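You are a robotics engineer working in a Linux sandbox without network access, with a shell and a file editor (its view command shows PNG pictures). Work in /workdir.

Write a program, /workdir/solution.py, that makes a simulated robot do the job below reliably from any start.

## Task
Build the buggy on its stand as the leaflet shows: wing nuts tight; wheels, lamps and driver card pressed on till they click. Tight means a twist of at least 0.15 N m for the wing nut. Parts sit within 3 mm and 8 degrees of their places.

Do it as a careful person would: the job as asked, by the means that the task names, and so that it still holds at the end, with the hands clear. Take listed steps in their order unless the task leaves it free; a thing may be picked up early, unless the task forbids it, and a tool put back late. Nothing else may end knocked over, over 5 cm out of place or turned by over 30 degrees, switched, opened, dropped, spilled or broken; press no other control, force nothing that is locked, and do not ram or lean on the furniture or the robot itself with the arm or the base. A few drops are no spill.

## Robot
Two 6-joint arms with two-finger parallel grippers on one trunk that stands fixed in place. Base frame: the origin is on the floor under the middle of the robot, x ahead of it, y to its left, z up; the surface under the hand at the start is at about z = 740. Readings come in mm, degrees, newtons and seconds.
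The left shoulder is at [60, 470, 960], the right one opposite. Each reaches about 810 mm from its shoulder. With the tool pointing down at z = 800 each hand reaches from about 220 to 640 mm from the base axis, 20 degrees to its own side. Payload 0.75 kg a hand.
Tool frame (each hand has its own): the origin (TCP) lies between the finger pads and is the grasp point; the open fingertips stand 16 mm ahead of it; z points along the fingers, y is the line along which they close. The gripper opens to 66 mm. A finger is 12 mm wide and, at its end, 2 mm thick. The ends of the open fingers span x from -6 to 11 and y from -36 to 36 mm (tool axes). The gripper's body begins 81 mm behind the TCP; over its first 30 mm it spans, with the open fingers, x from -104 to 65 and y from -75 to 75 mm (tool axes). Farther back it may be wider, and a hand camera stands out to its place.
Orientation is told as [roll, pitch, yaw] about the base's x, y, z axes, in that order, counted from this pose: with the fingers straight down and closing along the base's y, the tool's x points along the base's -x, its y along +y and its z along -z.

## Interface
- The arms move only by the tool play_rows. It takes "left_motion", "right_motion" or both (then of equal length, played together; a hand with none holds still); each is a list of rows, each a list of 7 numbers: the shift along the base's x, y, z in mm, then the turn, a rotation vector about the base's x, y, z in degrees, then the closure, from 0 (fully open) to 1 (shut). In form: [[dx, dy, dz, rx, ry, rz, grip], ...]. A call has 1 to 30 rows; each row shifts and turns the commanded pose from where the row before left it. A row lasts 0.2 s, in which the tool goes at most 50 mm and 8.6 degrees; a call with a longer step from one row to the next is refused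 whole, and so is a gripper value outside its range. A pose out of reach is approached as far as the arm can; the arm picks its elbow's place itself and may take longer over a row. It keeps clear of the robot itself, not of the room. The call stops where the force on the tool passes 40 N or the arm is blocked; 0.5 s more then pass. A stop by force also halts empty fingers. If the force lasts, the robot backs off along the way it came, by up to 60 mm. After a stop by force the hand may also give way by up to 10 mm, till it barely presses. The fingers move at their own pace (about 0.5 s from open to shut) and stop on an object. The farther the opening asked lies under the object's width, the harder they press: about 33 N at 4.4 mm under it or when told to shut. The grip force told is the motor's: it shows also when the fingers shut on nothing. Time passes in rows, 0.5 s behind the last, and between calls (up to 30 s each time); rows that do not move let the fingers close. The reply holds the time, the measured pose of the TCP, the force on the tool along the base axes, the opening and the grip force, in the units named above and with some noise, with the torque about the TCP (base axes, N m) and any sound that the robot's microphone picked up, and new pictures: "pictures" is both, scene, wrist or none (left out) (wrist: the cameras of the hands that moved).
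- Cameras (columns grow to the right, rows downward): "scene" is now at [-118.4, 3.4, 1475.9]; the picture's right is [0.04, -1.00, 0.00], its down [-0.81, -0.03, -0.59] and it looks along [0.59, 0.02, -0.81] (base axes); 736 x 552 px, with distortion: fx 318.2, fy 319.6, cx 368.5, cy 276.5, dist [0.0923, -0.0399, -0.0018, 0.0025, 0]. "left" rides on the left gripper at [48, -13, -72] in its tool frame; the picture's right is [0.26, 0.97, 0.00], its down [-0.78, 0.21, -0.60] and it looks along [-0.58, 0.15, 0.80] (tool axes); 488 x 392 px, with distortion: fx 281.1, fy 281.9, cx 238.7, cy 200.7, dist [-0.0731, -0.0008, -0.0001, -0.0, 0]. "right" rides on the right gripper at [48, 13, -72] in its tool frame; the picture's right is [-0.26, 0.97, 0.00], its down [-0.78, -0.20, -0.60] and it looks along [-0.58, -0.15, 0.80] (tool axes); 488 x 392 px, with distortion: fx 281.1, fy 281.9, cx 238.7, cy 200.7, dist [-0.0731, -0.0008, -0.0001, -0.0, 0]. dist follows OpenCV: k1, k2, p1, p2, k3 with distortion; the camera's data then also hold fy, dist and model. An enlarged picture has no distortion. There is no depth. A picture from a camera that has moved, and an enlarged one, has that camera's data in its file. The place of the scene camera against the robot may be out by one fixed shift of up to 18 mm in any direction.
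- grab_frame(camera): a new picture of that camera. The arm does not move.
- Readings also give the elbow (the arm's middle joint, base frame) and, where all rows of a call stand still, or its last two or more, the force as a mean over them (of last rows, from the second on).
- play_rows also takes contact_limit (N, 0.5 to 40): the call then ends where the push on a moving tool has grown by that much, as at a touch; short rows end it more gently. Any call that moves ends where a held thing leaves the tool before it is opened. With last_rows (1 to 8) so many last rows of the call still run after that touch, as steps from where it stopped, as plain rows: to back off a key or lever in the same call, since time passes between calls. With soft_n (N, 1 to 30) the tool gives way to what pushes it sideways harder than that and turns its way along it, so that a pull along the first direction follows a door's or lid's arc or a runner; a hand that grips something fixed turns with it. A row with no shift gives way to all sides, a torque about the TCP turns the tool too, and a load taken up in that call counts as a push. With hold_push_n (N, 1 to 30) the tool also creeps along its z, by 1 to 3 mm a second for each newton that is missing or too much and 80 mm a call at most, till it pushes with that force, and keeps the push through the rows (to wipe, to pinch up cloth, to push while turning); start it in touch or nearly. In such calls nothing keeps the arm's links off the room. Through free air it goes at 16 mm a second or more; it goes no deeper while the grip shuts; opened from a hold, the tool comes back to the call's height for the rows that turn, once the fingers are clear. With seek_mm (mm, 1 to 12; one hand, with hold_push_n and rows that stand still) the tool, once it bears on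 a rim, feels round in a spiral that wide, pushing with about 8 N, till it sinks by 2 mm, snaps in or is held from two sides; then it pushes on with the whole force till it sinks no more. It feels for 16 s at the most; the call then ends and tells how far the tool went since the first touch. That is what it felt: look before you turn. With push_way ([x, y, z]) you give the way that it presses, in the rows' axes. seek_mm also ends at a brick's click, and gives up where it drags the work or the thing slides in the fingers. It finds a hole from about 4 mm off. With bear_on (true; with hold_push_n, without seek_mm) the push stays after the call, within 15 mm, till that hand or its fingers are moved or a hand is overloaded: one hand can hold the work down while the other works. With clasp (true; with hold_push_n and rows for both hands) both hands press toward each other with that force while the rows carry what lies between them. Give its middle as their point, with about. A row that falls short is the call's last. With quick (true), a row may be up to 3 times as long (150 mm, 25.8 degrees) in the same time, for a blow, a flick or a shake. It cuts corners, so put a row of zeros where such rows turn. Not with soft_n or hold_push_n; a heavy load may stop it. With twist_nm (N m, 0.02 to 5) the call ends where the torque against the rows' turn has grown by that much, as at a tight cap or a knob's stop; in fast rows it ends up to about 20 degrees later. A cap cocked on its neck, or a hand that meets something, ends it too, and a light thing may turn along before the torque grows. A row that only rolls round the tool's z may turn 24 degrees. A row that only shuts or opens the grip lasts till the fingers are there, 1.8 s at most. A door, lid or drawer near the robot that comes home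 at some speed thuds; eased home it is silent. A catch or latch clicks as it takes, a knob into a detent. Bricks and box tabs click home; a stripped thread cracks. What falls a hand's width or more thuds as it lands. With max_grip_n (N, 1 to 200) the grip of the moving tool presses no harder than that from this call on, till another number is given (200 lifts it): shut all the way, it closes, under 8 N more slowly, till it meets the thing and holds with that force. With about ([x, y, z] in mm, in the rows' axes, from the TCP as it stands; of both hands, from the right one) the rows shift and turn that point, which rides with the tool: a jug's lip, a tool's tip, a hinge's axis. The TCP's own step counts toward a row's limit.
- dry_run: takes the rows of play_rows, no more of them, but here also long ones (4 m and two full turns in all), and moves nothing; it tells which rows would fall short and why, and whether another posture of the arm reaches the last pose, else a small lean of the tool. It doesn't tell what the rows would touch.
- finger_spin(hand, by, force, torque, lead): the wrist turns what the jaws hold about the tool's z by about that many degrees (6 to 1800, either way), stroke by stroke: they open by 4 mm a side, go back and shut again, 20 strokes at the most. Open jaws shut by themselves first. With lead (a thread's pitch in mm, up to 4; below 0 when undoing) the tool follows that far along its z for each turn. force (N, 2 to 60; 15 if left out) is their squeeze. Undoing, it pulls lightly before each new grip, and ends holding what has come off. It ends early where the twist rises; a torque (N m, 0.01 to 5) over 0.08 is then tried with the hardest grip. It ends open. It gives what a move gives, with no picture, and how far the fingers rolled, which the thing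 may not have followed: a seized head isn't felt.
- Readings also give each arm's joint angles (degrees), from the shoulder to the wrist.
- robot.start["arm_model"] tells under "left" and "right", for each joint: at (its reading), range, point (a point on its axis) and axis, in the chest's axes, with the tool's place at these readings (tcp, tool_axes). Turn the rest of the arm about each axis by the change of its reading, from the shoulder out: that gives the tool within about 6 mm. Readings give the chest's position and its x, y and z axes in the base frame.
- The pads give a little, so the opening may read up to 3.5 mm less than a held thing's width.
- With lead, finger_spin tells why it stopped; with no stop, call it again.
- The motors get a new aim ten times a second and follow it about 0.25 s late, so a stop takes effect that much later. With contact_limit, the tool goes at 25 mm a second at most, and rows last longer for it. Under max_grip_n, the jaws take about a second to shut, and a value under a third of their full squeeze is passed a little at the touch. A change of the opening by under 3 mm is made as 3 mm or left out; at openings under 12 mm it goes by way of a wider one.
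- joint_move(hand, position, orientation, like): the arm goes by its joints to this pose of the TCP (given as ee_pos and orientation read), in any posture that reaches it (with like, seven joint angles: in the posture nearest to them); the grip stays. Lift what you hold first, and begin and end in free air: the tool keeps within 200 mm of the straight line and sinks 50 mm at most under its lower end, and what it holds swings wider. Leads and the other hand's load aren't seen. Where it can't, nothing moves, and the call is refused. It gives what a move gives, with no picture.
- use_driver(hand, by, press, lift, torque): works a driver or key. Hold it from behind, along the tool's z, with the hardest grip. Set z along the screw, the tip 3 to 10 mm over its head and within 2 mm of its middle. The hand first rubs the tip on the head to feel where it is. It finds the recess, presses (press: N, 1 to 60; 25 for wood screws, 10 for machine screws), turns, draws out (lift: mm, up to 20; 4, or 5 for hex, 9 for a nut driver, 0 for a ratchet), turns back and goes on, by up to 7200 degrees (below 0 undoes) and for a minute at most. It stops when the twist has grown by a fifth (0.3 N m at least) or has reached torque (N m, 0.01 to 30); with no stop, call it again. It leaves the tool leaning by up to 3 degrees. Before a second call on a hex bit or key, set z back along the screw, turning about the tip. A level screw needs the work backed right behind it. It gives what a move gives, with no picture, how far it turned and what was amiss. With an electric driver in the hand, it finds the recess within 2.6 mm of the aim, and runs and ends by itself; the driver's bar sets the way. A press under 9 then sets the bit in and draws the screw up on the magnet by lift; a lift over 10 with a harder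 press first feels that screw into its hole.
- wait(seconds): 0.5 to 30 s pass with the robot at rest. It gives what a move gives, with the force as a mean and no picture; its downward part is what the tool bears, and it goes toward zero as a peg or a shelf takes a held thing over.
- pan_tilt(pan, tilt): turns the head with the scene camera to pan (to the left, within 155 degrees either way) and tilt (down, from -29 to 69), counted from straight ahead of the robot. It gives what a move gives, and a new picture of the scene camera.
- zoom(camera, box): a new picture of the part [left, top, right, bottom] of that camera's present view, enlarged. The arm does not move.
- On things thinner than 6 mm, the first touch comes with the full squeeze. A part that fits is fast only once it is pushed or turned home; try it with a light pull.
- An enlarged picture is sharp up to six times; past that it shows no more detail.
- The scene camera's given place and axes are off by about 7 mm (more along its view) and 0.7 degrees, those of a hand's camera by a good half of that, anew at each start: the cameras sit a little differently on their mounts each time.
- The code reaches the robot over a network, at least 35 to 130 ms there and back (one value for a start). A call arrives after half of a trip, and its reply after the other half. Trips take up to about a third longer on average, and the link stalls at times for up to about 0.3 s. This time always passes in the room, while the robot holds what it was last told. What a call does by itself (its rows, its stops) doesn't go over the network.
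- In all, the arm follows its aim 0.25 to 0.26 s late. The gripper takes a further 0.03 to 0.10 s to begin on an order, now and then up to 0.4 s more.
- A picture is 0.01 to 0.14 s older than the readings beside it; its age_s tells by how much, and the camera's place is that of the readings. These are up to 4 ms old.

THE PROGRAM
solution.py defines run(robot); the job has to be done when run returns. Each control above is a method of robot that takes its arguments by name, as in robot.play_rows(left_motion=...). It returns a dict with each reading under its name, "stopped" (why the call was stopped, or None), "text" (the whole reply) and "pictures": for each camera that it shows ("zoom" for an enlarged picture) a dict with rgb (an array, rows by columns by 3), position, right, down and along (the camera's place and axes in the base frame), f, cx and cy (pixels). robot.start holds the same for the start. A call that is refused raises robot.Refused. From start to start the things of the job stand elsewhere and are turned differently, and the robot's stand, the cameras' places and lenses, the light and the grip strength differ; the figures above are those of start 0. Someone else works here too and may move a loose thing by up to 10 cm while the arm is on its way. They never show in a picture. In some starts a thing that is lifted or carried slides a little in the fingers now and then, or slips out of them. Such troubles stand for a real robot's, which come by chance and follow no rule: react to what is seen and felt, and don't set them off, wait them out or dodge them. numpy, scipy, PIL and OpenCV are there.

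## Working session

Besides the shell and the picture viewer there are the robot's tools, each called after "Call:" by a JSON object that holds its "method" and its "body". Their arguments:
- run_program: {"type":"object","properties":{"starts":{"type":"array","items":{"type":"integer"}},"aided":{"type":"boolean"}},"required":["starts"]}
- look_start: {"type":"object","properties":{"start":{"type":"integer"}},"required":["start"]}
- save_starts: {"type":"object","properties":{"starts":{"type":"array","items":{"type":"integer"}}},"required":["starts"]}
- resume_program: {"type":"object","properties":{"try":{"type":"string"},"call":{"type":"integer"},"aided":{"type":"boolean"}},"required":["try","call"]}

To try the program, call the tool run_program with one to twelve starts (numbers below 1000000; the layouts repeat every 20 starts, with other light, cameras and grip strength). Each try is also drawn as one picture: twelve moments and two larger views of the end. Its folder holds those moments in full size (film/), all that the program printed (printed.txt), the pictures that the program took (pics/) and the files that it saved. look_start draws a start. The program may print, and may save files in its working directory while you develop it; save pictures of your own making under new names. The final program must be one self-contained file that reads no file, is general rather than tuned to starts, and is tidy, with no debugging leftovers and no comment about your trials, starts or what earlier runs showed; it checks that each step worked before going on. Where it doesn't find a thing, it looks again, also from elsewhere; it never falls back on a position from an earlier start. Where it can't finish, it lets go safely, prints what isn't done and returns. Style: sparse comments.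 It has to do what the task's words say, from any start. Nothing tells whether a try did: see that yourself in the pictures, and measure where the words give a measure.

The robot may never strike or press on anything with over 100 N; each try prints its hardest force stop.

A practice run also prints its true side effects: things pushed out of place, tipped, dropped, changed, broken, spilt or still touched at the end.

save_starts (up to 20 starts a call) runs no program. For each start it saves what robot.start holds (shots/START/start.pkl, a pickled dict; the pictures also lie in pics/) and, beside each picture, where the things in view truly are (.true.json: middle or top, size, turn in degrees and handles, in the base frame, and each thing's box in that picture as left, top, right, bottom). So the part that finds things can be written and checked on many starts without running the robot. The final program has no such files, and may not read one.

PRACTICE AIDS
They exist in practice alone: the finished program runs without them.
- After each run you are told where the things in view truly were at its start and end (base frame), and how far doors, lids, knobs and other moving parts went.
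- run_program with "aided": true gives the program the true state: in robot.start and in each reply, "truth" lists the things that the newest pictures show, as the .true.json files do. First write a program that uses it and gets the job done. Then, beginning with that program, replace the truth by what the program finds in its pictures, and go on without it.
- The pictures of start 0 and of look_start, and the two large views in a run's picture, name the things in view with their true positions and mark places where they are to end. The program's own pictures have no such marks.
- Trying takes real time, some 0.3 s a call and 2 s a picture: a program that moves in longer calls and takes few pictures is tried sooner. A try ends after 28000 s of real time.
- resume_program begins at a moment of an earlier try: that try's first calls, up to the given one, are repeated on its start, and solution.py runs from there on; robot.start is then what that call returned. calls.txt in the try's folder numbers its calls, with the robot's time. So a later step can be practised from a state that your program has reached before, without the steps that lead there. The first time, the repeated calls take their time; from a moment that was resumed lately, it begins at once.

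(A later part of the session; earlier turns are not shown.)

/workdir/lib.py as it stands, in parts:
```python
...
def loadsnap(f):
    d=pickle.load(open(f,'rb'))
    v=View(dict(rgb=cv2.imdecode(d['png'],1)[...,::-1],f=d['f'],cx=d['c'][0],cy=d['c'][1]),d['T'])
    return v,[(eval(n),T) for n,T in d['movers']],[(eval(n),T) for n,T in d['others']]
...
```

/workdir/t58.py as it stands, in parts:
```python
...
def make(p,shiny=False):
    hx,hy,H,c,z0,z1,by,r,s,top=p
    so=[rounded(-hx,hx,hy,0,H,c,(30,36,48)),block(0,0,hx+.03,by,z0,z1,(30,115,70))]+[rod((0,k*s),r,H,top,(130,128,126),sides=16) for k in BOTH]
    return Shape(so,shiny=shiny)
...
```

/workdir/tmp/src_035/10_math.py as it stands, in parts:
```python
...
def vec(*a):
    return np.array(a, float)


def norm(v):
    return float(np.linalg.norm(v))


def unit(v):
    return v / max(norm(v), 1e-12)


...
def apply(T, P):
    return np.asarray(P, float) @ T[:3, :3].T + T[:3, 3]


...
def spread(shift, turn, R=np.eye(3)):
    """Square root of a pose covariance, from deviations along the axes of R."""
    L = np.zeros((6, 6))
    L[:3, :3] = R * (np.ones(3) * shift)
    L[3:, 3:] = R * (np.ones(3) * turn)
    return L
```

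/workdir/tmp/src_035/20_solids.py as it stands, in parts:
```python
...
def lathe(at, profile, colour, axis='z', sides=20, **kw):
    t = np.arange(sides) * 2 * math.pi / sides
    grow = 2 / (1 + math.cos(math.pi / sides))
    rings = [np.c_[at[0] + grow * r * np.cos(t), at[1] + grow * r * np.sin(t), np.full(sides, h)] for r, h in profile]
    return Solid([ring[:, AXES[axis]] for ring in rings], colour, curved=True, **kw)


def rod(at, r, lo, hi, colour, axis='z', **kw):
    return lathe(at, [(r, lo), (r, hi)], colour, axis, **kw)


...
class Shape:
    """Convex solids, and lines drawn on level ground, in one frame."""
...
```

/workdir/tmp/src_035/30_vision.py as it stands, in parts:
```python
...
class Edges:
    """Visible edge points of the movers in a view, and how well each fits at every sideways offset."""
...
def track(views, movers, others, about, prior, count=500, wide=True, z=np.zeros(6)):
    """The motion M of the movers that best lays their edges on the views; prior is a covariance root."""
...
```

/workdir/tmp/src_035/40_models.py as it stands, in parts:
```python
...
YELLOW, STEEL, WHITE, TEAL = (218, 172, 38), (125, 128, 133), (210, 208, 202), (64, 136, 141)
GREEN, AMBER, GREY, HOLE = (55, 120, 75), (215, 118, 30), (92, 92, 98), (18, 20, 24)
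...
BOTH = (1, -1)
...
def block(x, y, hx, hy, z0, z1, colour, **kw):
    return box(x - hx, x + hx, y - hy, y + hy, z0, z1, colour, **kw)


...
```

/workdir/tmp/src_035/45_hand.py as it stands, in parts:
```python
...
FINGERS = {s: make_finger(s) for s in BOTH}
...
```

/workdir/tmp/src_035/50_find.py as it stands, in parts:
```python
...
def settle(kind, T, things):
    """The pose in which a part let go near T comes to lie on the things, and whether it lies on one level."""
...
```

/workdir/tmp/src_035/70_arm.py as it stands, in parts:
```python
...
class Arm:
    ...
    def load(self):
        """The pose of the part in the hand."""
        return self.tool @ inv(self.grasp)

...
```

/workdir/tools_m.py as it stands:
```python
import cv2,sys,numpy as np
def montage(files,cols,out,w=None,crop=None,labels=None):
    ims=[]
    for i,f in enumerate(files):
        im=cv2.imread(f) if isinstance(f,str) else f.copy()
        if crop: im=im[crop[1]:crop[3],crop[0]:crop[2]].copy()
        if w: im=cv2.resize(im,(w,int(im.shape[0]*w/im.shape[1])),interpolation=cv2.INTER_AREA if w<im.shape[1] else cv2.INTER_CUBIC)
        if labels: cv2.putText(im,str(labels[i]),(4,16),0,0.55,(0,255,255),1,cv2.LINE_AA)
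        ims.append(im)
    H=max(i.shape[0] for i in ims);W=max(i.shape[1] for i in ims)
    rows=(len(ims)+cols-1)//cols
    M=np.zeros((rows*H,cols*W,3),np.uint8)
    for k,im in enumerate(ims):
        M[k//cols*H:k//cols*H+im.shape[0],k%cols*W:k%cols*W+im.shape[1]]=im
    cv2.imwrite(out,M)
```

View /workdir/tmp/a.png

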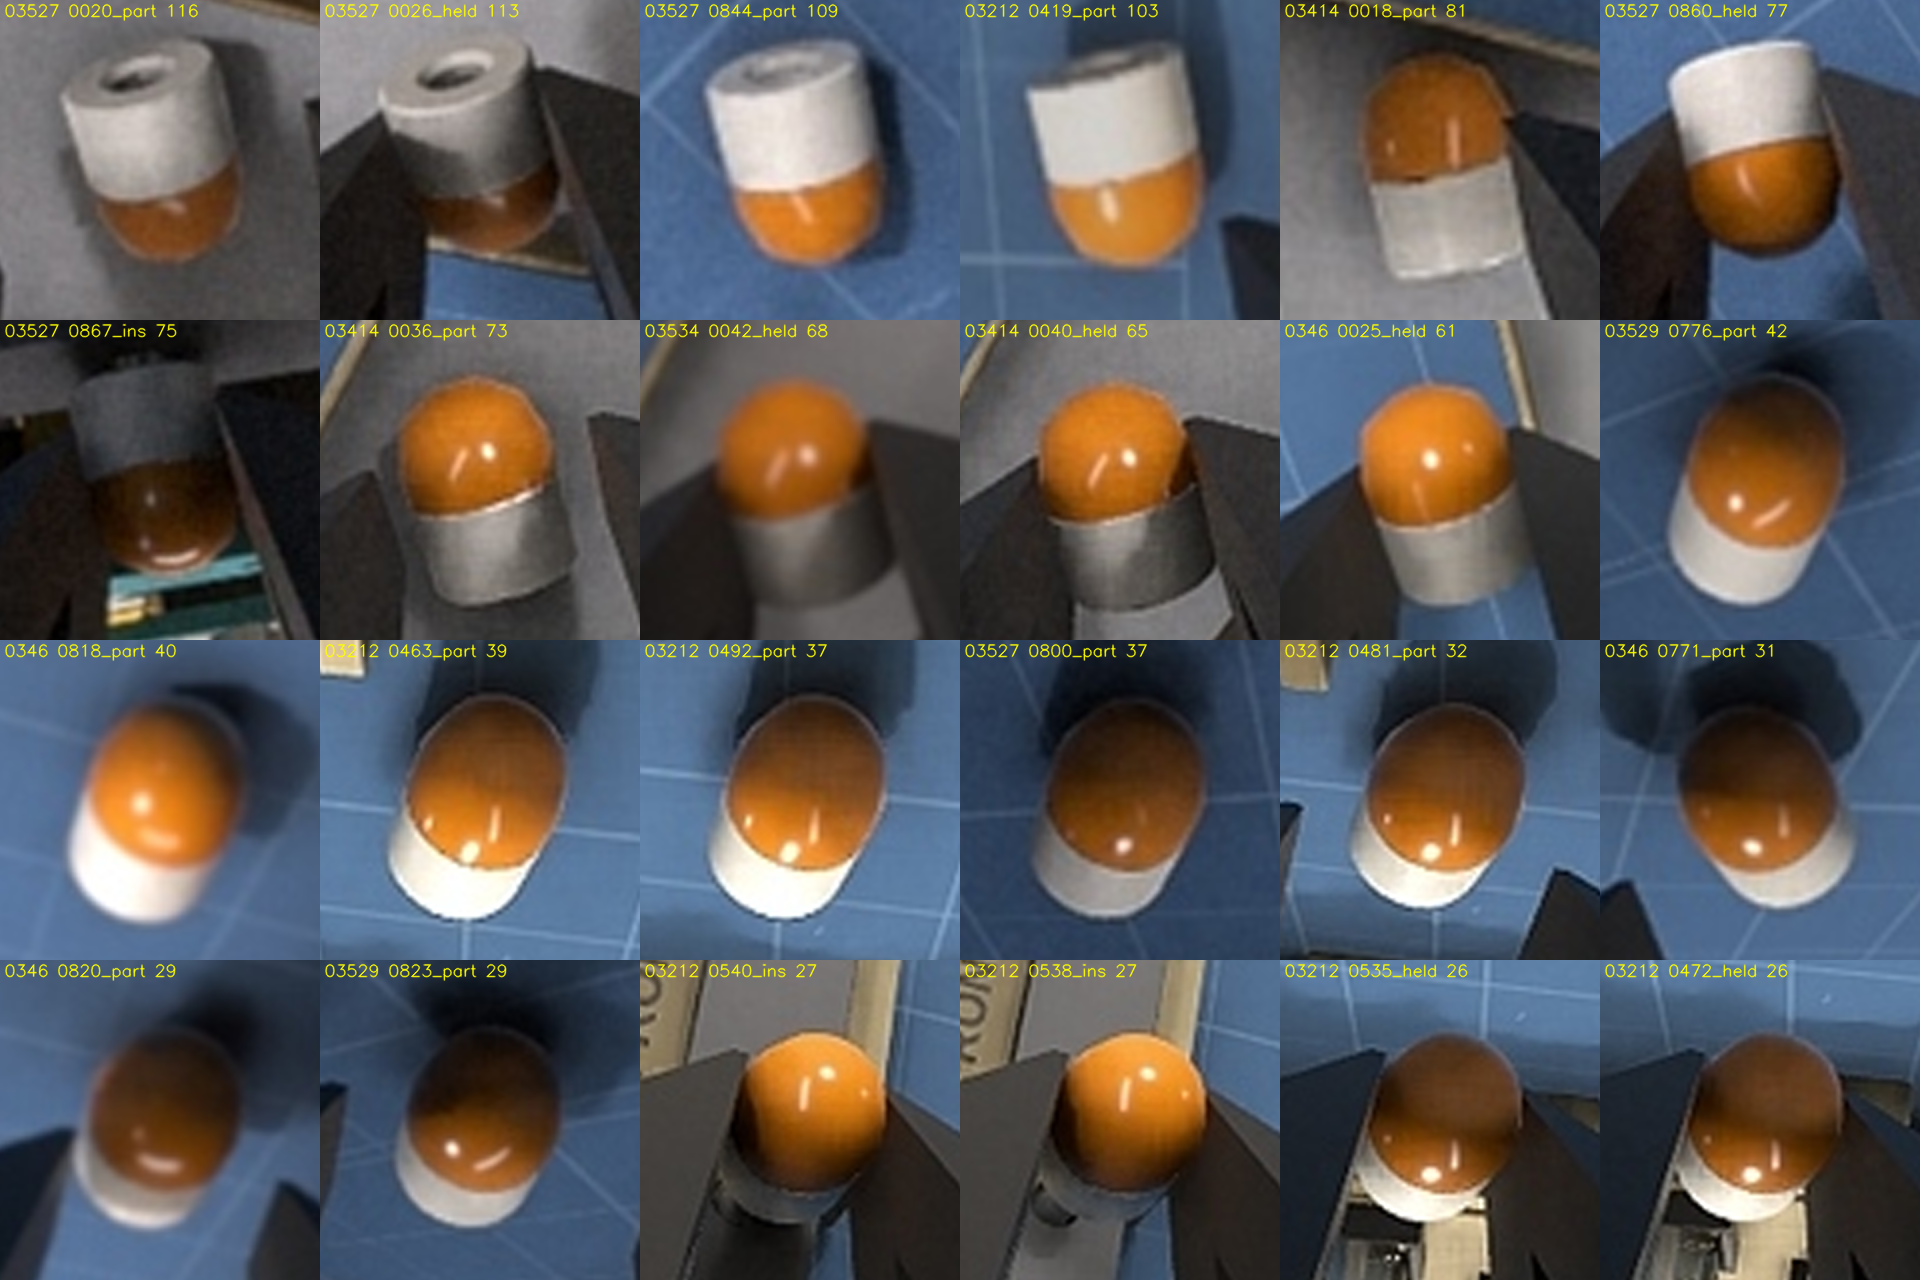

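```bash
cd /workdir && cat > t60.py <<'E'
from lib import *
def gather(name,n=60):
    kind=eval(name); views=[]
    fs=[f for r in('035','034','032') for f in sorted(glob.glob(f'runs/{r}*/dbg/*_part.pkl'))]
    fs=[f for f in fs if pickle.load(open(f,'rb'))['movers'][0][0]==name+'.shape']
    for f in fs[::max(1,len(fs)//n)]:
        v,m,o=loadsnap(f); T=m[0][1]; rest=[t for t in o if norm(apply(t[1],t[0].centre)-T[:3,3])<t[0].radius+120]
        S,level=settle(kind,T,[t for t in o if t[0] not in FINGERS.values()])
        if not level or norm(v.T[:3,3]-T[:3,3])>190: continue
        fit=track([v],[(kind.shape,S)],rest,S[:3,3],spread((1,1,.02),(.02,.02,3)),300)
        if fit.quality>.5 and fit.points>40: views.append([v,rest,fit.M@S,f])
    print(name,len(views)); return views
def opt(name,make,p,shiny=False):
    views=gather(name)
    def score(p,refit=False,shiny=shiny):
        sh=Shape(make(p),shiny=shiny); tot=[]
        for w in views:
            v,rest,T,f=w
            if refit: T=w[2]=track([v],[(sh,T)],rest,T[:3,3],spread((.7,.7,.02),(.02,.02,2)),300,wide=False).M@T
            e=Edges(v,[(sh,T)],rest,4,400)
            tot.append((e.score*np.exp(-.5*(e.offset/.9)**2)).max(1)@e.weight/e.weight.sum())
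        return np.mean(tot)
    def depth(p):
        sh=Shape(make(p),shiny=shiny); d=[]
        for v,rest,T,f in views:
            c=apply(T,sh.centre); fit=track([v],[(sh,T)],rest,c,spread(1.5,(.02,.02,2)),300,wide=False); d.append((apply(fit.M,c)-c)@unit(c-v.T[:3,3]))
        return np.round([np.mean(d),np.std(d)],2)
    print('start',p,score(p,True),depth(p))
    for step in(.2,.15,.1,.07,.05):
        best=score(p,True)
        for i in range(len(p)):
            for d in(1,-1):
                while True:
                    q=p.copy(); q[i]+=d*step; s=score(q)
                    if s<=best: break
                    p,best=q,s
    print(p,best,'other shiny',score(p,False,not shiny),depth(p),flush=True)
if 'l' in sys.argv[1]:
  for sh in(False,True):
    opt('LAMP',lambda p:[rod((0,0),p[0],0,p[1],(198,196,192)),lathe((0,0),[(p[2],p[1]),(p[3],12),(p[4],15),(p[5],17),(1,p[6])],AMBER,sides=16)],vec(7,8.9,6.9,6.8,5.3,3.1,17.8),sh)
if 'b' in sys.argv[1]:
    opt('BUMPER',lambda p:[block(0,0,p[0],p[1],-6,p[2],GREY)]+[rod((0,s*p[3]),p[4],-6.02,p[2]+.02,HOLE,sides=16) for s in BOTH],vec(9,46,6,30,3.15))
    opt('BAR',lambda p:[block(0,0,p[0],p[1],-3,p[2],TEAL)]+[rod((0,y),r,-3.02,p[2]+.02,HOLE,sides=16) for y,r in((0,p[3]),(p[4],p[5]),(-p[4],p[5]))],vec(8,42,3,3,13.55,2.65))
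E
(./r t60.py l > tmp/p1.txt & ./r t60.py b > tmp/p2.txt; wait; cat tmp/p1.txt tmp/p2.txt)
```

```text
Still running in the background as job /tmp/bash_jobs.1000/4a4bee431390 (pid 9347).
numpy/_core/fromnumeric.py:3860: RuntimeWarning: Mean of empty slice.
  return _methods._mean(a, axis=axis, dtype=dtype,
numpy/_core/_methods.py:144: RuntimeWarning: invalid value encountered in scalar divide
  ret = ret.dtype.type(ret / rcount)
numpy/_core/_methods.py:222: RuntimeWarning: Degrees of freedom <= 0 for slice
  ret = _var(a, axis=axis, dtype=dtype, out=out, ddof=ddof,
numpy/_core/_methods.py:180: RuntimeWarning: invalid value encountered in divide
  arrmean = um.true_divide(arrmean, div, out=arrmean,
numpy/_core/_methods.py:214: RuntimeWarning: invalid value encountered in scalar divide
  ret = ret.dtype.type(ret / rcount)
```

```bash
kill -- -$(cat /tmp/bash_jobs.1000/4a4bee431390/pid) 2>&1; sleep 1; ps aux | grep -E "python" | grep -v grep | head; cd /workdir; wc -l src/*; cat tmp/p1.txt tmp/p2.txt | tail -40
```

```text
agent     9352 99.3  0.0      0     0 ?        Z    01:58  10:20 [python3.13] <defunct>
    77 src/10_math.py
   121 src/20_solids.py
   205 src/30_vision.py
   188 src/40_models.py
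   104 src/45_hand.py
   258 src/50_find.py
   218 src/60_plan.py
   355 src/70_arm.py
   166 src/75_cell.py
   178 src/80_skills.py
   246 src/81_fit.py
   129 src/82_screw.py
    92 src/83_board.py
   105 src/90_main.py
  2442 total
LAMP 75
start [ 7.   8.9  6.9  6.8  5.3  3.1 17.8] 0.7616332096782311 [0.23 0.9 ]
[ 6.85  8.8   6.9   6.45  5.65  3.5  17.68] 0.8091319875821809 other shiny 0.7924436639295672 [0.15 0.92]
LAMP 75
start [ 7.   8.9  6.9  6.8  5.3  3.1 17.8] 0.7804618601200097 [-0.21  1.51]
[ 6.9   8.85  6.85  6.5   5.57  3.67 17.88] 0.8124096237097537 other shiny 0.7773145014871228 [-0.33  1.5 ]
BUMPER 8
start [ 9.   46.    6.   30.    3.15] 0.5756578731819967 [-0.68  1.8 ]
[ 9.05 46.2   6.   30.1   3.15] 0.5873759184913203 other shiny 0.3911847366917488 [-0.4  1.6]
```

```bash
cd /workdir; cat src/10_math.py src/20_solids.py src/30_vision.py
```

```text
import math

import cv2
import numpy as np
from scipy.optimize import linprog, nnls
from scipy.spatial.transform import Rotation

X, Y, Z = np.eye(3)
RAD = math.pi / 180
DOWN = np.diag([-1.0, 1.0, -1.0])


def vec(*a):
    return np.array(a, float)


def norm(v):
    return float(np.linalg.norm(v))


def unit(v):
    return v / max(norm(v), 1e-12)


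def rot(v):
    return cv2.Rodrigues(np.asarray(v, float) * RAD)[0]


def rotvec(R):
    v = vec(R[2, 1] - R[1, 2], R[0, 2] - R[2, 0], R[1, 0] - R[0, 1])
    a = math.atan2(norm(v), R[0, 0] + R[1, 1] + R[2, 2] - 1)
    return unit(v) * a / RAD if a < 3 else Rotation.from_matrix(R).as_rotvec(degrees=True)


def angle(a, b):
    return math.degrees(math.acos(min(1.0, max(-1.0, float(unit(a) @ unit(b))))))


def pose(p=(0, 0, 0), R=None):
    T = np.eye(4)
    T[:3, 3] = p
    if R is not None:
        T[:3, :3] = R
    return T


def inv(T):
    return pose(-T[:3, :3].T @ T[:3, 3], T[:3, :3].T)


def apply(T, P):
    return np.asarray(P, float) @ T[:3, :3].T + T[:3, 3]


def shifted(T, d):
    return pose(T[:3, 3] + d, T[:3, :3])


def motion(d, about):
    """Rigid motion by shift d[:3] and turn d[3:] about a point."""
    R = rot(d[3:])
    return pose(about + d[:3] - R @ about, R)


def between(A, B, about=None):
    """The shift and turn that take pose A to pose B."""
    about = A[:3, 3] if about is None else about
    M = B @ inv(A)
    return np.r_[apply(M, about) - about, rotvec(M[:3, :3])]


def spread(shift, turn, R=np.eye(3)):
    """Square root of a pose covariance, from deviations along the axes of R."""
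    L = np.zeros((6, 6))
    L[:3, :3] = R * (np.ones(3) * shift)
    L[3:, 3:] = R * (np.ones(3) * turn)
    return L
# ---------------------------------------------------------------- solids

class Solid:
    """A convex solid lofted through rings of points."""

    def __init__(self, rings, colour, curved=False, trust=1.0):
        V = np.array(rings, float)
        K, N = V.shape[:2]
        self.points, self.colour, self.trust = V.reshape(-1, 3), vec(*colour), trust
        self.centre = (self.points.min(0) + self.points.max(0)) / 2
        self.radius = np.linalg.norm(self.points - self.centre, axis=1).max()
        W = np.roll(V, -1, 1)
        n = np.cross(W[1:] - V[:-1], V[1:] - W[:-1]).reshape(-1, 3)
        on = np.r_[V[:-1].reshape(-1, 3), V[0, :1], V[-1, :1]]
        n = np.r_[n, [np.cross(V[k], W[k]).sum(0) for k in (0, -1)]]
        n /= np.linalg.norm(n, axis=1)[:, None]
        n *= np.sign(((on - self.points.mean(0)) * n).sum(1))[:, None]
        self.n, self.d = n, (n * on).sum(1)
        side = np.arange((K - 1) * N).reshape(K - 1, N)
        caps = np.full((1, N), (K - 1) * N)
        self.a = np.r_[V.reshape(-1, 3), V[:-1].reshape(-1, 3)]
        self.b = np.r_[W.reshape(-1, 3), V[1:].reshape(-1, 3)]
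        self.n1 = n[np.r_[np.r_[caps, side].ravel(), side.ravel()]]
        self.n2 = n[np.r_[np.r_[side, caps + 1].ravel(), np.roll(side, 1, 1).ravel()]]
        self.smooth = np.full(len(self.a), curved)
        self.smooth[:N] = self.smooth[(K - 1) * N:K * N] = False


AXES = {'x': [2, 0, 1], 'y': [0, 2, 1], 'z': [0, 1, 2]}


def prism(outline, lo, hi, colour, axis='z', **kw):
    return Solid([np.c_[outline, np.full(len(outline), h)][:, AXES[axis]] for h in (lo, hi)], colour, **kw)


def box(x0, x1, y0, y1, z0, z1, colour, **kw):
    return prism([(x0, y0), (x1, y0), (x1, y1), (x0, y1)], z0, z1, colour, **kw)


def lathe(at, profile, colour, axis='z', sides=20, **kw):
    t = np.arange(sides) * 2 * math.pi / sides
    grow = 2 / (1 + math.cos(math.pi / sides))
    rings = [np.c_[at[0] + grow * r * np.cos(t), at[1] + grow * r * np.sin(t), np.full(sides, h)] for r, h in profile]
    return Solid([ring[:, AXES[axis]] for ring in rings], colour, curved=True, **kw)


def rod(at, r, lo, hi, colour, axis='z', **kw):
    return lathe(at, [(r, lo), (r, hi)], colour, axis, **kw)


def skin(solid, gap):
    """Points all over a solid that has two rings."""
    low, high = np.split(solid.points, 2)
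    points = []
    for t in np.linspace(0, 1, int(np.linalg.norm(high - low, axis=1).max() / gap) + 2):
        ring = low + (high - low) * t
        for size in np.linspace(1, 0, int(solid.radius / 2 / gap) + 2 if t in (0, 1) else 1):
            loop = ring.mean(0) + (ring - ring.mean(0)) * size
            for a, b in zip(loop, np.roll(loop, -1, 0)):
                points.append(np.linspace(a, b, int(norm(b - a) / gap) + 1, endpoint=False))
    points = np.concatenate(points)
    return points[np.unique(np.rint(points / gap * 3), axis=0, return_index=True)[1]]


class Shape:
    """Convex solids, and lines drawn on level ground, in one frame."""

    def __init__(self, solids, lines=(), shiny=False):
        self.solids, self.shiny = solids, shiny
        self.centres = np.array([s.centre for s in solids])
        self.radii = np.array([s.radius for s in solids])
        self.points = np.concatenate([s.points for s in solids])
        self.los, self.his = [np.array([f(s.points, 0) for s in solids]) for f in (np.min, np.max)]
        self.lo, self.hi = self.los.min(0), self.his.max(0)
        self.centre = (self.lo + self.hi) / 2
        self.radius = np.linalg.norm(self.points - self.centre, axis=1).max()
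        cols = [np.concatenate([getattr(s, k) for s in solids]) for k in ('a', 'b', 'n1', 'n2', 'smooth')]
        cols.append(np.concatenate([np.full(len(s.a), s.trust) for s in solids]))
        cols.append(np.zeros(len(cols[0]), bool))
        if len(lines):
            L, m = np.array(lines, float), len(lines)
            up = np.tile(Z, (m, 1))
            more = [L[:, 0], L[:, 1], up, up, np.zeros(m, bool), np.ones(m), np.ones(m, bool)]
            cols = [np.concatenate(c) for c in zip(cols, more)]
        a, b = cols[:2]
        cuts = np.ceil(np.linalg.norm(b - a, axis=1) / 16 + 1e-9).astype(int) * (cols[5] > 0)
        i = np.repeat(np.arange(len(a)), cuts)
        k = np.arange(len(i)) - np.repeat(np.cumsum(cuts) - cuts, cuts)
        step = (b - a)[i] / cuts[i, None]
        self.source, self.span = i, np.c_[k, k + 1] / cuts[i, None]
        self.a, self.b = a[i] + step * k[:, None], a[i] + step * (k[:, None] + 1)
        self.n1, self.n2, self.smooth, self.trust, self.line = [c[i] for c in cols[2:]]


def cast(things, origin, rays, shade=0.34):
    """Distance, shaded colour and index of the first thing that each unit ray meets."""
    dist = np.full(len(rays), np.inf)
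    colour = np.full((len(rays), 3), 128.0)
    who = np.full(len(rays), -1)
    for k, (shape, T) in enumerate(things):
        R = T[:3, :3]
        o, D = (origin - T[:3, 3]) @ R, rays @ R
        c = shape.centre - o
        near = np.nonzero(c @ c - np.maximum(D @ c, 0) ** 2 < shape.radius ** 2)[0]
        if not len(near):
            continue
        C = shape.centres - o
        close = (C * C).sum(1) - np.maximum(D[near] @ C.T, 0) ** 2 < shape.radii ** 2
        for j in np.nonzero(close.any(0))[0]:
            s, i = shape.solids[j], near[close[:, j]]
            slope = D[i] @ s.n.T
            slope[slope == 0] = 1e-12
            t = (s.d - s.n @ o) / slope
            entry = np.where(slope < 0, t, -np.inf)
            face = entry.argmax(1)
            t_in = entry[np.arange(len(i)), face]
            hit = (t_in < np.where(slope > 0, t, np.inf).min(1)) & (t_in > 0) & (t_in < dist[i])
            i = i[hit]
            dist[i], who[i] = t_in[hit], k
            colour[i] = s.colour * (1 - shade + shade * np.maximum(s.n[face[hit]] @ R[2], 0))[:, None]
    return dist, colour, who
# ---------------------------------------------------------------- vision

# Brightness counts for less than hue, so that shadows make weak edges.
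TONE = np.array([[0.29, 0.29, 0.29], [0.71, 0.0, -0.71], [-0.41, 0.82, -0.41]])
BLACK = 14.0


def camera_pose(pic):
    u, _, vt = np.linalg.svd(np.array([pic['right'], pic['down'], pic['along']], float).T)
    return pose(pic['position'], u @ vt)


class View:
    """A picture without distortion, and the pose T of its camera."""

    def __init__(self, pic, T=None):
        rgb = np.ascontiguousarray(pic['rgb'])
        self.h, self.w = rgb.shape[:2]
        self.f, self.c = float(pic['f']), vec(pic['cx'], pic['cy'])
        self.valid = np.ones((self.h, self.w), np.uint8)
        if pic.get('dist') is not None:
            K = np.array([[self.f, 0, self.c[0]], [0, pic.get('fy', self.f), self.c[1]], [0, 0, 1]])
            new = np.array([[self.f, 0, self.c[0]], [0, self.f, self.c[1]], [0, 0, 1]])
            maps = cv2.initUndistortRectifyMap(K, vec(*pic['dist']), None, new, (self.w, self.h), cv2.CV_32FC1)
            rgb = cv2.remap(rgb, *maps, cv2.INTER_CUBIC, borderMode=cv2.BORDER_REPLICATE)
            self.valid = cv2.remap(self.valid, *maps, cv2.INTER_NEAREST)
        self.rgb = rgb
        self.smooth = cv2.GaussianBlur(rgb.astype(np.float32), (0, 0), 0.8)
        self.T = camera_pose(pic) if T is None else T

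    def project(self, P):
        Q = (np.asarray(P, float) - self.T[:3, 3]) @ self.T[:3, :3]
        return Q[..., :2] * self.f / np.maximum(Q[..., 2:], 1e-3) + self.c, Q[..., 2]

    def rays(self, uv):
        D = np.c_[(np.atleast_2d(uv) - self.c) / self.f, np.ones(len(np.atleast_2d(uv)))]
        return D / np.linalg.norm(D, axis=1)[:, None] @ self.T[:3, :3].T

    def on_level(self, uv, z):
        D = self.rays(uv)
        return self.T[:3, 3] + D * ((z - self.T[2, 3]) / D[:, 2])[:, None]

    def inside(self, uv, margin=0):
        return ((uv >= margin) & (uv <= vec(self.w, self.h) - 1 - margin)).all(-1)

    def sample(self, uv):
        uv = np.asarray(uv, np.float32)
        return cv2.remap(self.smooth, uv[..., 0], uv[..., 1], cv2.INTER_LINEAR, borderMode=cv2.BORDER_REPLICATE)


class Edges:
    """Visible edge points of the movers in a view, and how well each fits at every sideways offset."""

    def __init__(self, view, movers, others, reach, count):
        self.view, self.n = view, 0
        eye = view.T[:3, 3]
        rows = []
        for k, (s, T) in enumerate(movers):
            to = apply(inv(T), eye) - s.a
            f1, f2 = (to * s.n1).sum(1) > 0, (to * s.n2).sum(1) > 0
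            i = np.nonzero(np.where(s.smooth, f1 != f2, f1 | f2))[0]
            rows.append(np.c_[apply(T, s.a[i]), apply(T, s.b[i]), s.trust[i], s.line[i], np.full(len(i), k), i])
        E = np.concatenate(rows)
        (ua, za), (ub, zb) = view.project(E[:, :3]), view.project(E[:, 3:6])
        keep = (za > 15) & (zb > 15) & (view.inside(ua) | view.inside(ub) | view.inside((ua + ub) / 2))
        E, along = E[keep], (ub - ua)[keep]
        length = np.linalg.norm(along, axis=1)
        share = length * np.where(E[:, 7], 0.5, 1.0)
        if share.sum() < 30:
            return
        ends = np.cumsum(share)
        gap = max(2.5, ends[-1] / (2 * count))
        at = np.arange(gap / 2, ends[-1], gap)
        i = np.searchsorted(ends, at)
        part = 1 - (ends[i] - at) / share[i]
        E, tangent = E[i], along[i] / length[i, None]
        P = E[:, :3] + (E[:, 3:6] - E[:, :3]) * part[:, None]
        uv, depth = view.project(P)
        normal = tangent[:, ::-1] * (1, -1)
        line = E[:, 7] > 0
        off = np.where(line, 3.0, 1.3)[:, None] * normal
        dist, colour, who = cast(movers + others, eye, view.rays(np.r_[uv, uv - off, uv + off]))
        n = len(P)
        tone = np.log(colour + BLACK) @ TONE.T
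        expect = tone[2 * n:] - tone[n:2 * n]
        strength = np.linalg.norm(expect, axis=1)
        own = (who[n:2 * n] == E[:, 8]) | (who[2 * n:] == E[:, 8])
        shiny = np.array([s.shiny for s, _ in movers])[E[:, 8].astype(int)]
        keep = view.inside(uv, 3) & own & (dist[:n] > np.linalg.norm(P - eye, axis=1) - 0.4)
        keep &= np.where(line, (strength < 0.05) & (depth < 2.2 * view.f), (strength > 0.1) | shiny)
        keep[keep] = view.valid[uv[keep, 1].astype(int), uv[keep, 0].astype(int)] > 0
        self.n = int(keep.sum())
        if not self.n:
            return
        self.P, self.uv, self.normal, self.line = P[keep], uv[keep], normal[keep], line[keep]
        self.owner, self.edge, self.part = E[keep, 8].astype(int), E[keep, 9].astype(int), part[keep]
        self.reach = reach
        self.shiny = shiny[keep]
        strength[keep] = np.where(self.shiny, np.where(who[n:2 * n] == who[2 * n:], 0.4, 0.55)[keep], strength[keep])
        self.weight = E[keep, 6] * np.where(self.line, 0.8, np.minimum(1, strength[keep] / 0.55) ** 2)
        self.rate(tangent[keep], expect[keep], strength[keep], depth[keep])

    def rate(self, tangent, expect, strength, depth):
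        steps = np.arange(-self.reach - 4, self.reach + 5)
        grid = self.uv[:, None] + steps[:, None] * self.normal[:, None]
        rgb = sum(self.view.sample(grid + t * tangent[:, None]) for t in (-1.5, 0, 1.5)) / 3 + BLACK
        way = expect / np.maximum(strength, 1e-6)[:, None]
        log = np.log(rgb)
        jump = (log[:, 6:-2] - log[:, 2:-6]) @ TONE.T
        good = np.einsum('nsc,nc->ns', jump, way)
        size = np.linalg.norm(jump, axis=2) + 1e-6
        score = np.minimum(1, np.maximum(good, 0) / np.clip(0.45 * strength, 0.1, 0.5)[:, None]) * (good / size) ** 2
        mix = (way @ TONE)[:, None] / (rgb[:, 6:-2] + rgb[:, 2:-6])
        d = rgb[:, 2:] - rgb[:, :-2]
        left, mid, right = [(d[:, 2 + j:d.shape[1] - 4 + j] * mix).sum(2) for j in range(3)]
        if self.shiny.any():
            # Bare metal may look bright or dark.
            score[self.shiny] = np.minimum(1, size[self.shiny] / 0.4)
            slope = np.linalg.norm((d / (rgb[:, 2:] + rgb[:, :-2]) ** 0.5)[self.shiny] @ TONE.T, axis=2)
            left[self.shiny], mid[self.shiny], right[self.shiny] = [slope[:, 2 + j:slope.shape[1] - 4 + j] for j in range(3)]
        if self.line.any():
            grey = log[self.line] @ vec(0.45, 0.4, 0.15)
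            m = grey.shape[1]
            wide = (self.view.f / depth[self.line] > 3)[:, None]
            rise = np.where(wide, grey[:, 4:-4] - np.maximum(grey[:, :-8], grey[:, 8:]),
                            grey[:, 4:-4] - np.maximum(grey[:, 2:-6], grey[:, 6:-2]))
            score[self.line] = np.clip((rise - 0.008) / 0.04, 0, 1)
            left[self.line], mid[self.line], right[self.line] = [grey[:, 3 + j:m - 5 + j] for j in range(3)]
        peak = (mid >= left) & (mid > right) & self.view.inside(grid[:, 4:-4], 1)
        self.score = np.where(peak, score, 0).astype(np.float32)
        self.offset = steps[4:-4] + np.clip(0.5 * (right - left) / np.maximum(2 * mid - left - right, 1e-9), -0.5, 0.5)

    def slopes(self):
        """Sideways picture motion of each point, in pixels for a shift along the world's axes."""
        v = self.view
        Q = (self.P - v.T[:3, 3]) @ v.T[:3, :3]
        return np.c_[self.normal, -(self.normal * Q[:, :2]).sum(1) / Q[:, 2]] * (v.f / Q[:, 2:]) @ v.T[:3, :3].T

    def jacobian(self, about):
        g = self.slopes()
        return np.c_[g, np.cross(self.P - about, g) * RAD]


def search(score, weight, J, start, rng):
    """The best of many guesses z (in prior deviations) for edges that move by J (z - start)."""
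    reach = score.shape[1] // 2
    rows = np.arange(len(J))[:, None] * (2 * reach + 3)
    scale = np.sqrt((J ** 2).sum(1) @ weight / weight.sum())
    best, size = start[None], np.eye(6)
    _, sv, vt = np.linalg.svd(J * np.sqrt(weight / weight.sum())[:, None], full_matrices=False)
    for blur, guesses in ((max(scale / 4, 1.5), 1500), (max(scale / 8, 1.2), 900), (max(scale / 16, 1.0), 900), (1.0, 600)):
        k = np.exp(-0.5 * (np.arange(-reach, reach + 1)[:, None] - np.arange(-reach, reach + 1)) ** 2 / blur ** 2)
        soft = np.minimum(score @ k.astype(np.float32), 1)
        soft = np.pad((soft - soft.mean(1, keepdims=True)) * weight[:, None].astype(np.float32), ((0, 0), (1, 1))).ravel()
        for _ in range(2):
            z = np.r_[best, best[rng.integers(len(best), size=guesses)] + rng.normal(size=(guesses, 6)) @ size]
            at = np.clip(np.rint(J @ (z - start).T), -reach - 1, reach + 1).astype(int) + reach + 1
            value = soft[rows + at].sum(0) / weight.sum() - 0.004 * (z ** 2).sum(1)
            best = z[np.argsort(-value)[:12]]
            size = np.minimum(0.7, 0.8 * blur / np.maximum(sv, 1e-9))[:, None] * vt
    return best[0]


class Fit:
    def __init__(self, M, quality=0.0, points=0, cov=None):
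        self.M, self.quality, self.points, self.cov = M, quality, points, cov


def track(views, movers, others, about, prior, count=500, wide=True, z=np.zeros(6)):
    """The motion M of the movers that best lays their edges on the views; prior is a covariance root."""
    rng = np.random.default_rng(0)
    fit = Fit(np.eye(4), cov=prior @ prior.T)
    for stage in range(0 if wide else 1, 3):
        d = prior @ z
        M = motion(d, about)
        moved = [(s, M @ T) for s, T in movers]
        reach = 6
        if stage == 0:
            eye = views[0].T[:3, 3]
            far = max(40.0, min(norm(apply(T, s.centre) - eye) for s, T in movers))
            arm = min(max(norm(apply(T, s.centre) - about) + s.radius for s, T in movers), far)
            sway = np.abs(prior[:3]).max() + np.abs(prior[3:]).max() * RAD * arm
            reach = int(np.clip(3 * sway * max(v.f for v in views) / far, 8, 90))
        found = [e for e in (Edges(v, moved, others, reach, count) for v in views) if e.n]
        if sum(e.n for e in found) < 12:
            return fit
        J = np.concatenate([e.jacobian(about + d[:3]) for e in found]) @ prior
        score, offset, weight = [np.concatenate([getattr(e, k) for e in found]) for k in ('score', 'offset', 'weight')]
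        start = z.copy()
        if stage == 0:
            z = search(score, weight, J, start, rng)
        rows = np.arange(len(J))
        for width in ((3.0, 2.0, 1.5), (2.5, 1.5, 1.0, 1.0), (1.2, 0.9, 0.8))[stage]:
            miss = offset - (J @ (z - start))[:, None]
            pull = score * np.exp(-0.5 * (miss / width) ** 2)
            pick = pull.argmax(1)
            w = pull[rows, pick] * weight
            # Errors of neighbouring points are alike, so many points count as few.
            w = w * min(1.0, 60 / max(w.sum(), 1e-6)) / 0.6 ** 2
            H = J.T @ (J * w[:, None]) + np.eye(6)
            z = z + np.linalg.solve(H, J.T @ (w * miss[rows, pick]) - z)
        met = (score * np.exp(-0.5 * (miss / 1.5) ** 2)).max(1)
        fit = Fit(motion(prior @ z, about), float(met @ weight / weight.sum()), float(weight.sum()),
                  prior @ np.linalg.inv(H) @ prior.T)
    return fit
```

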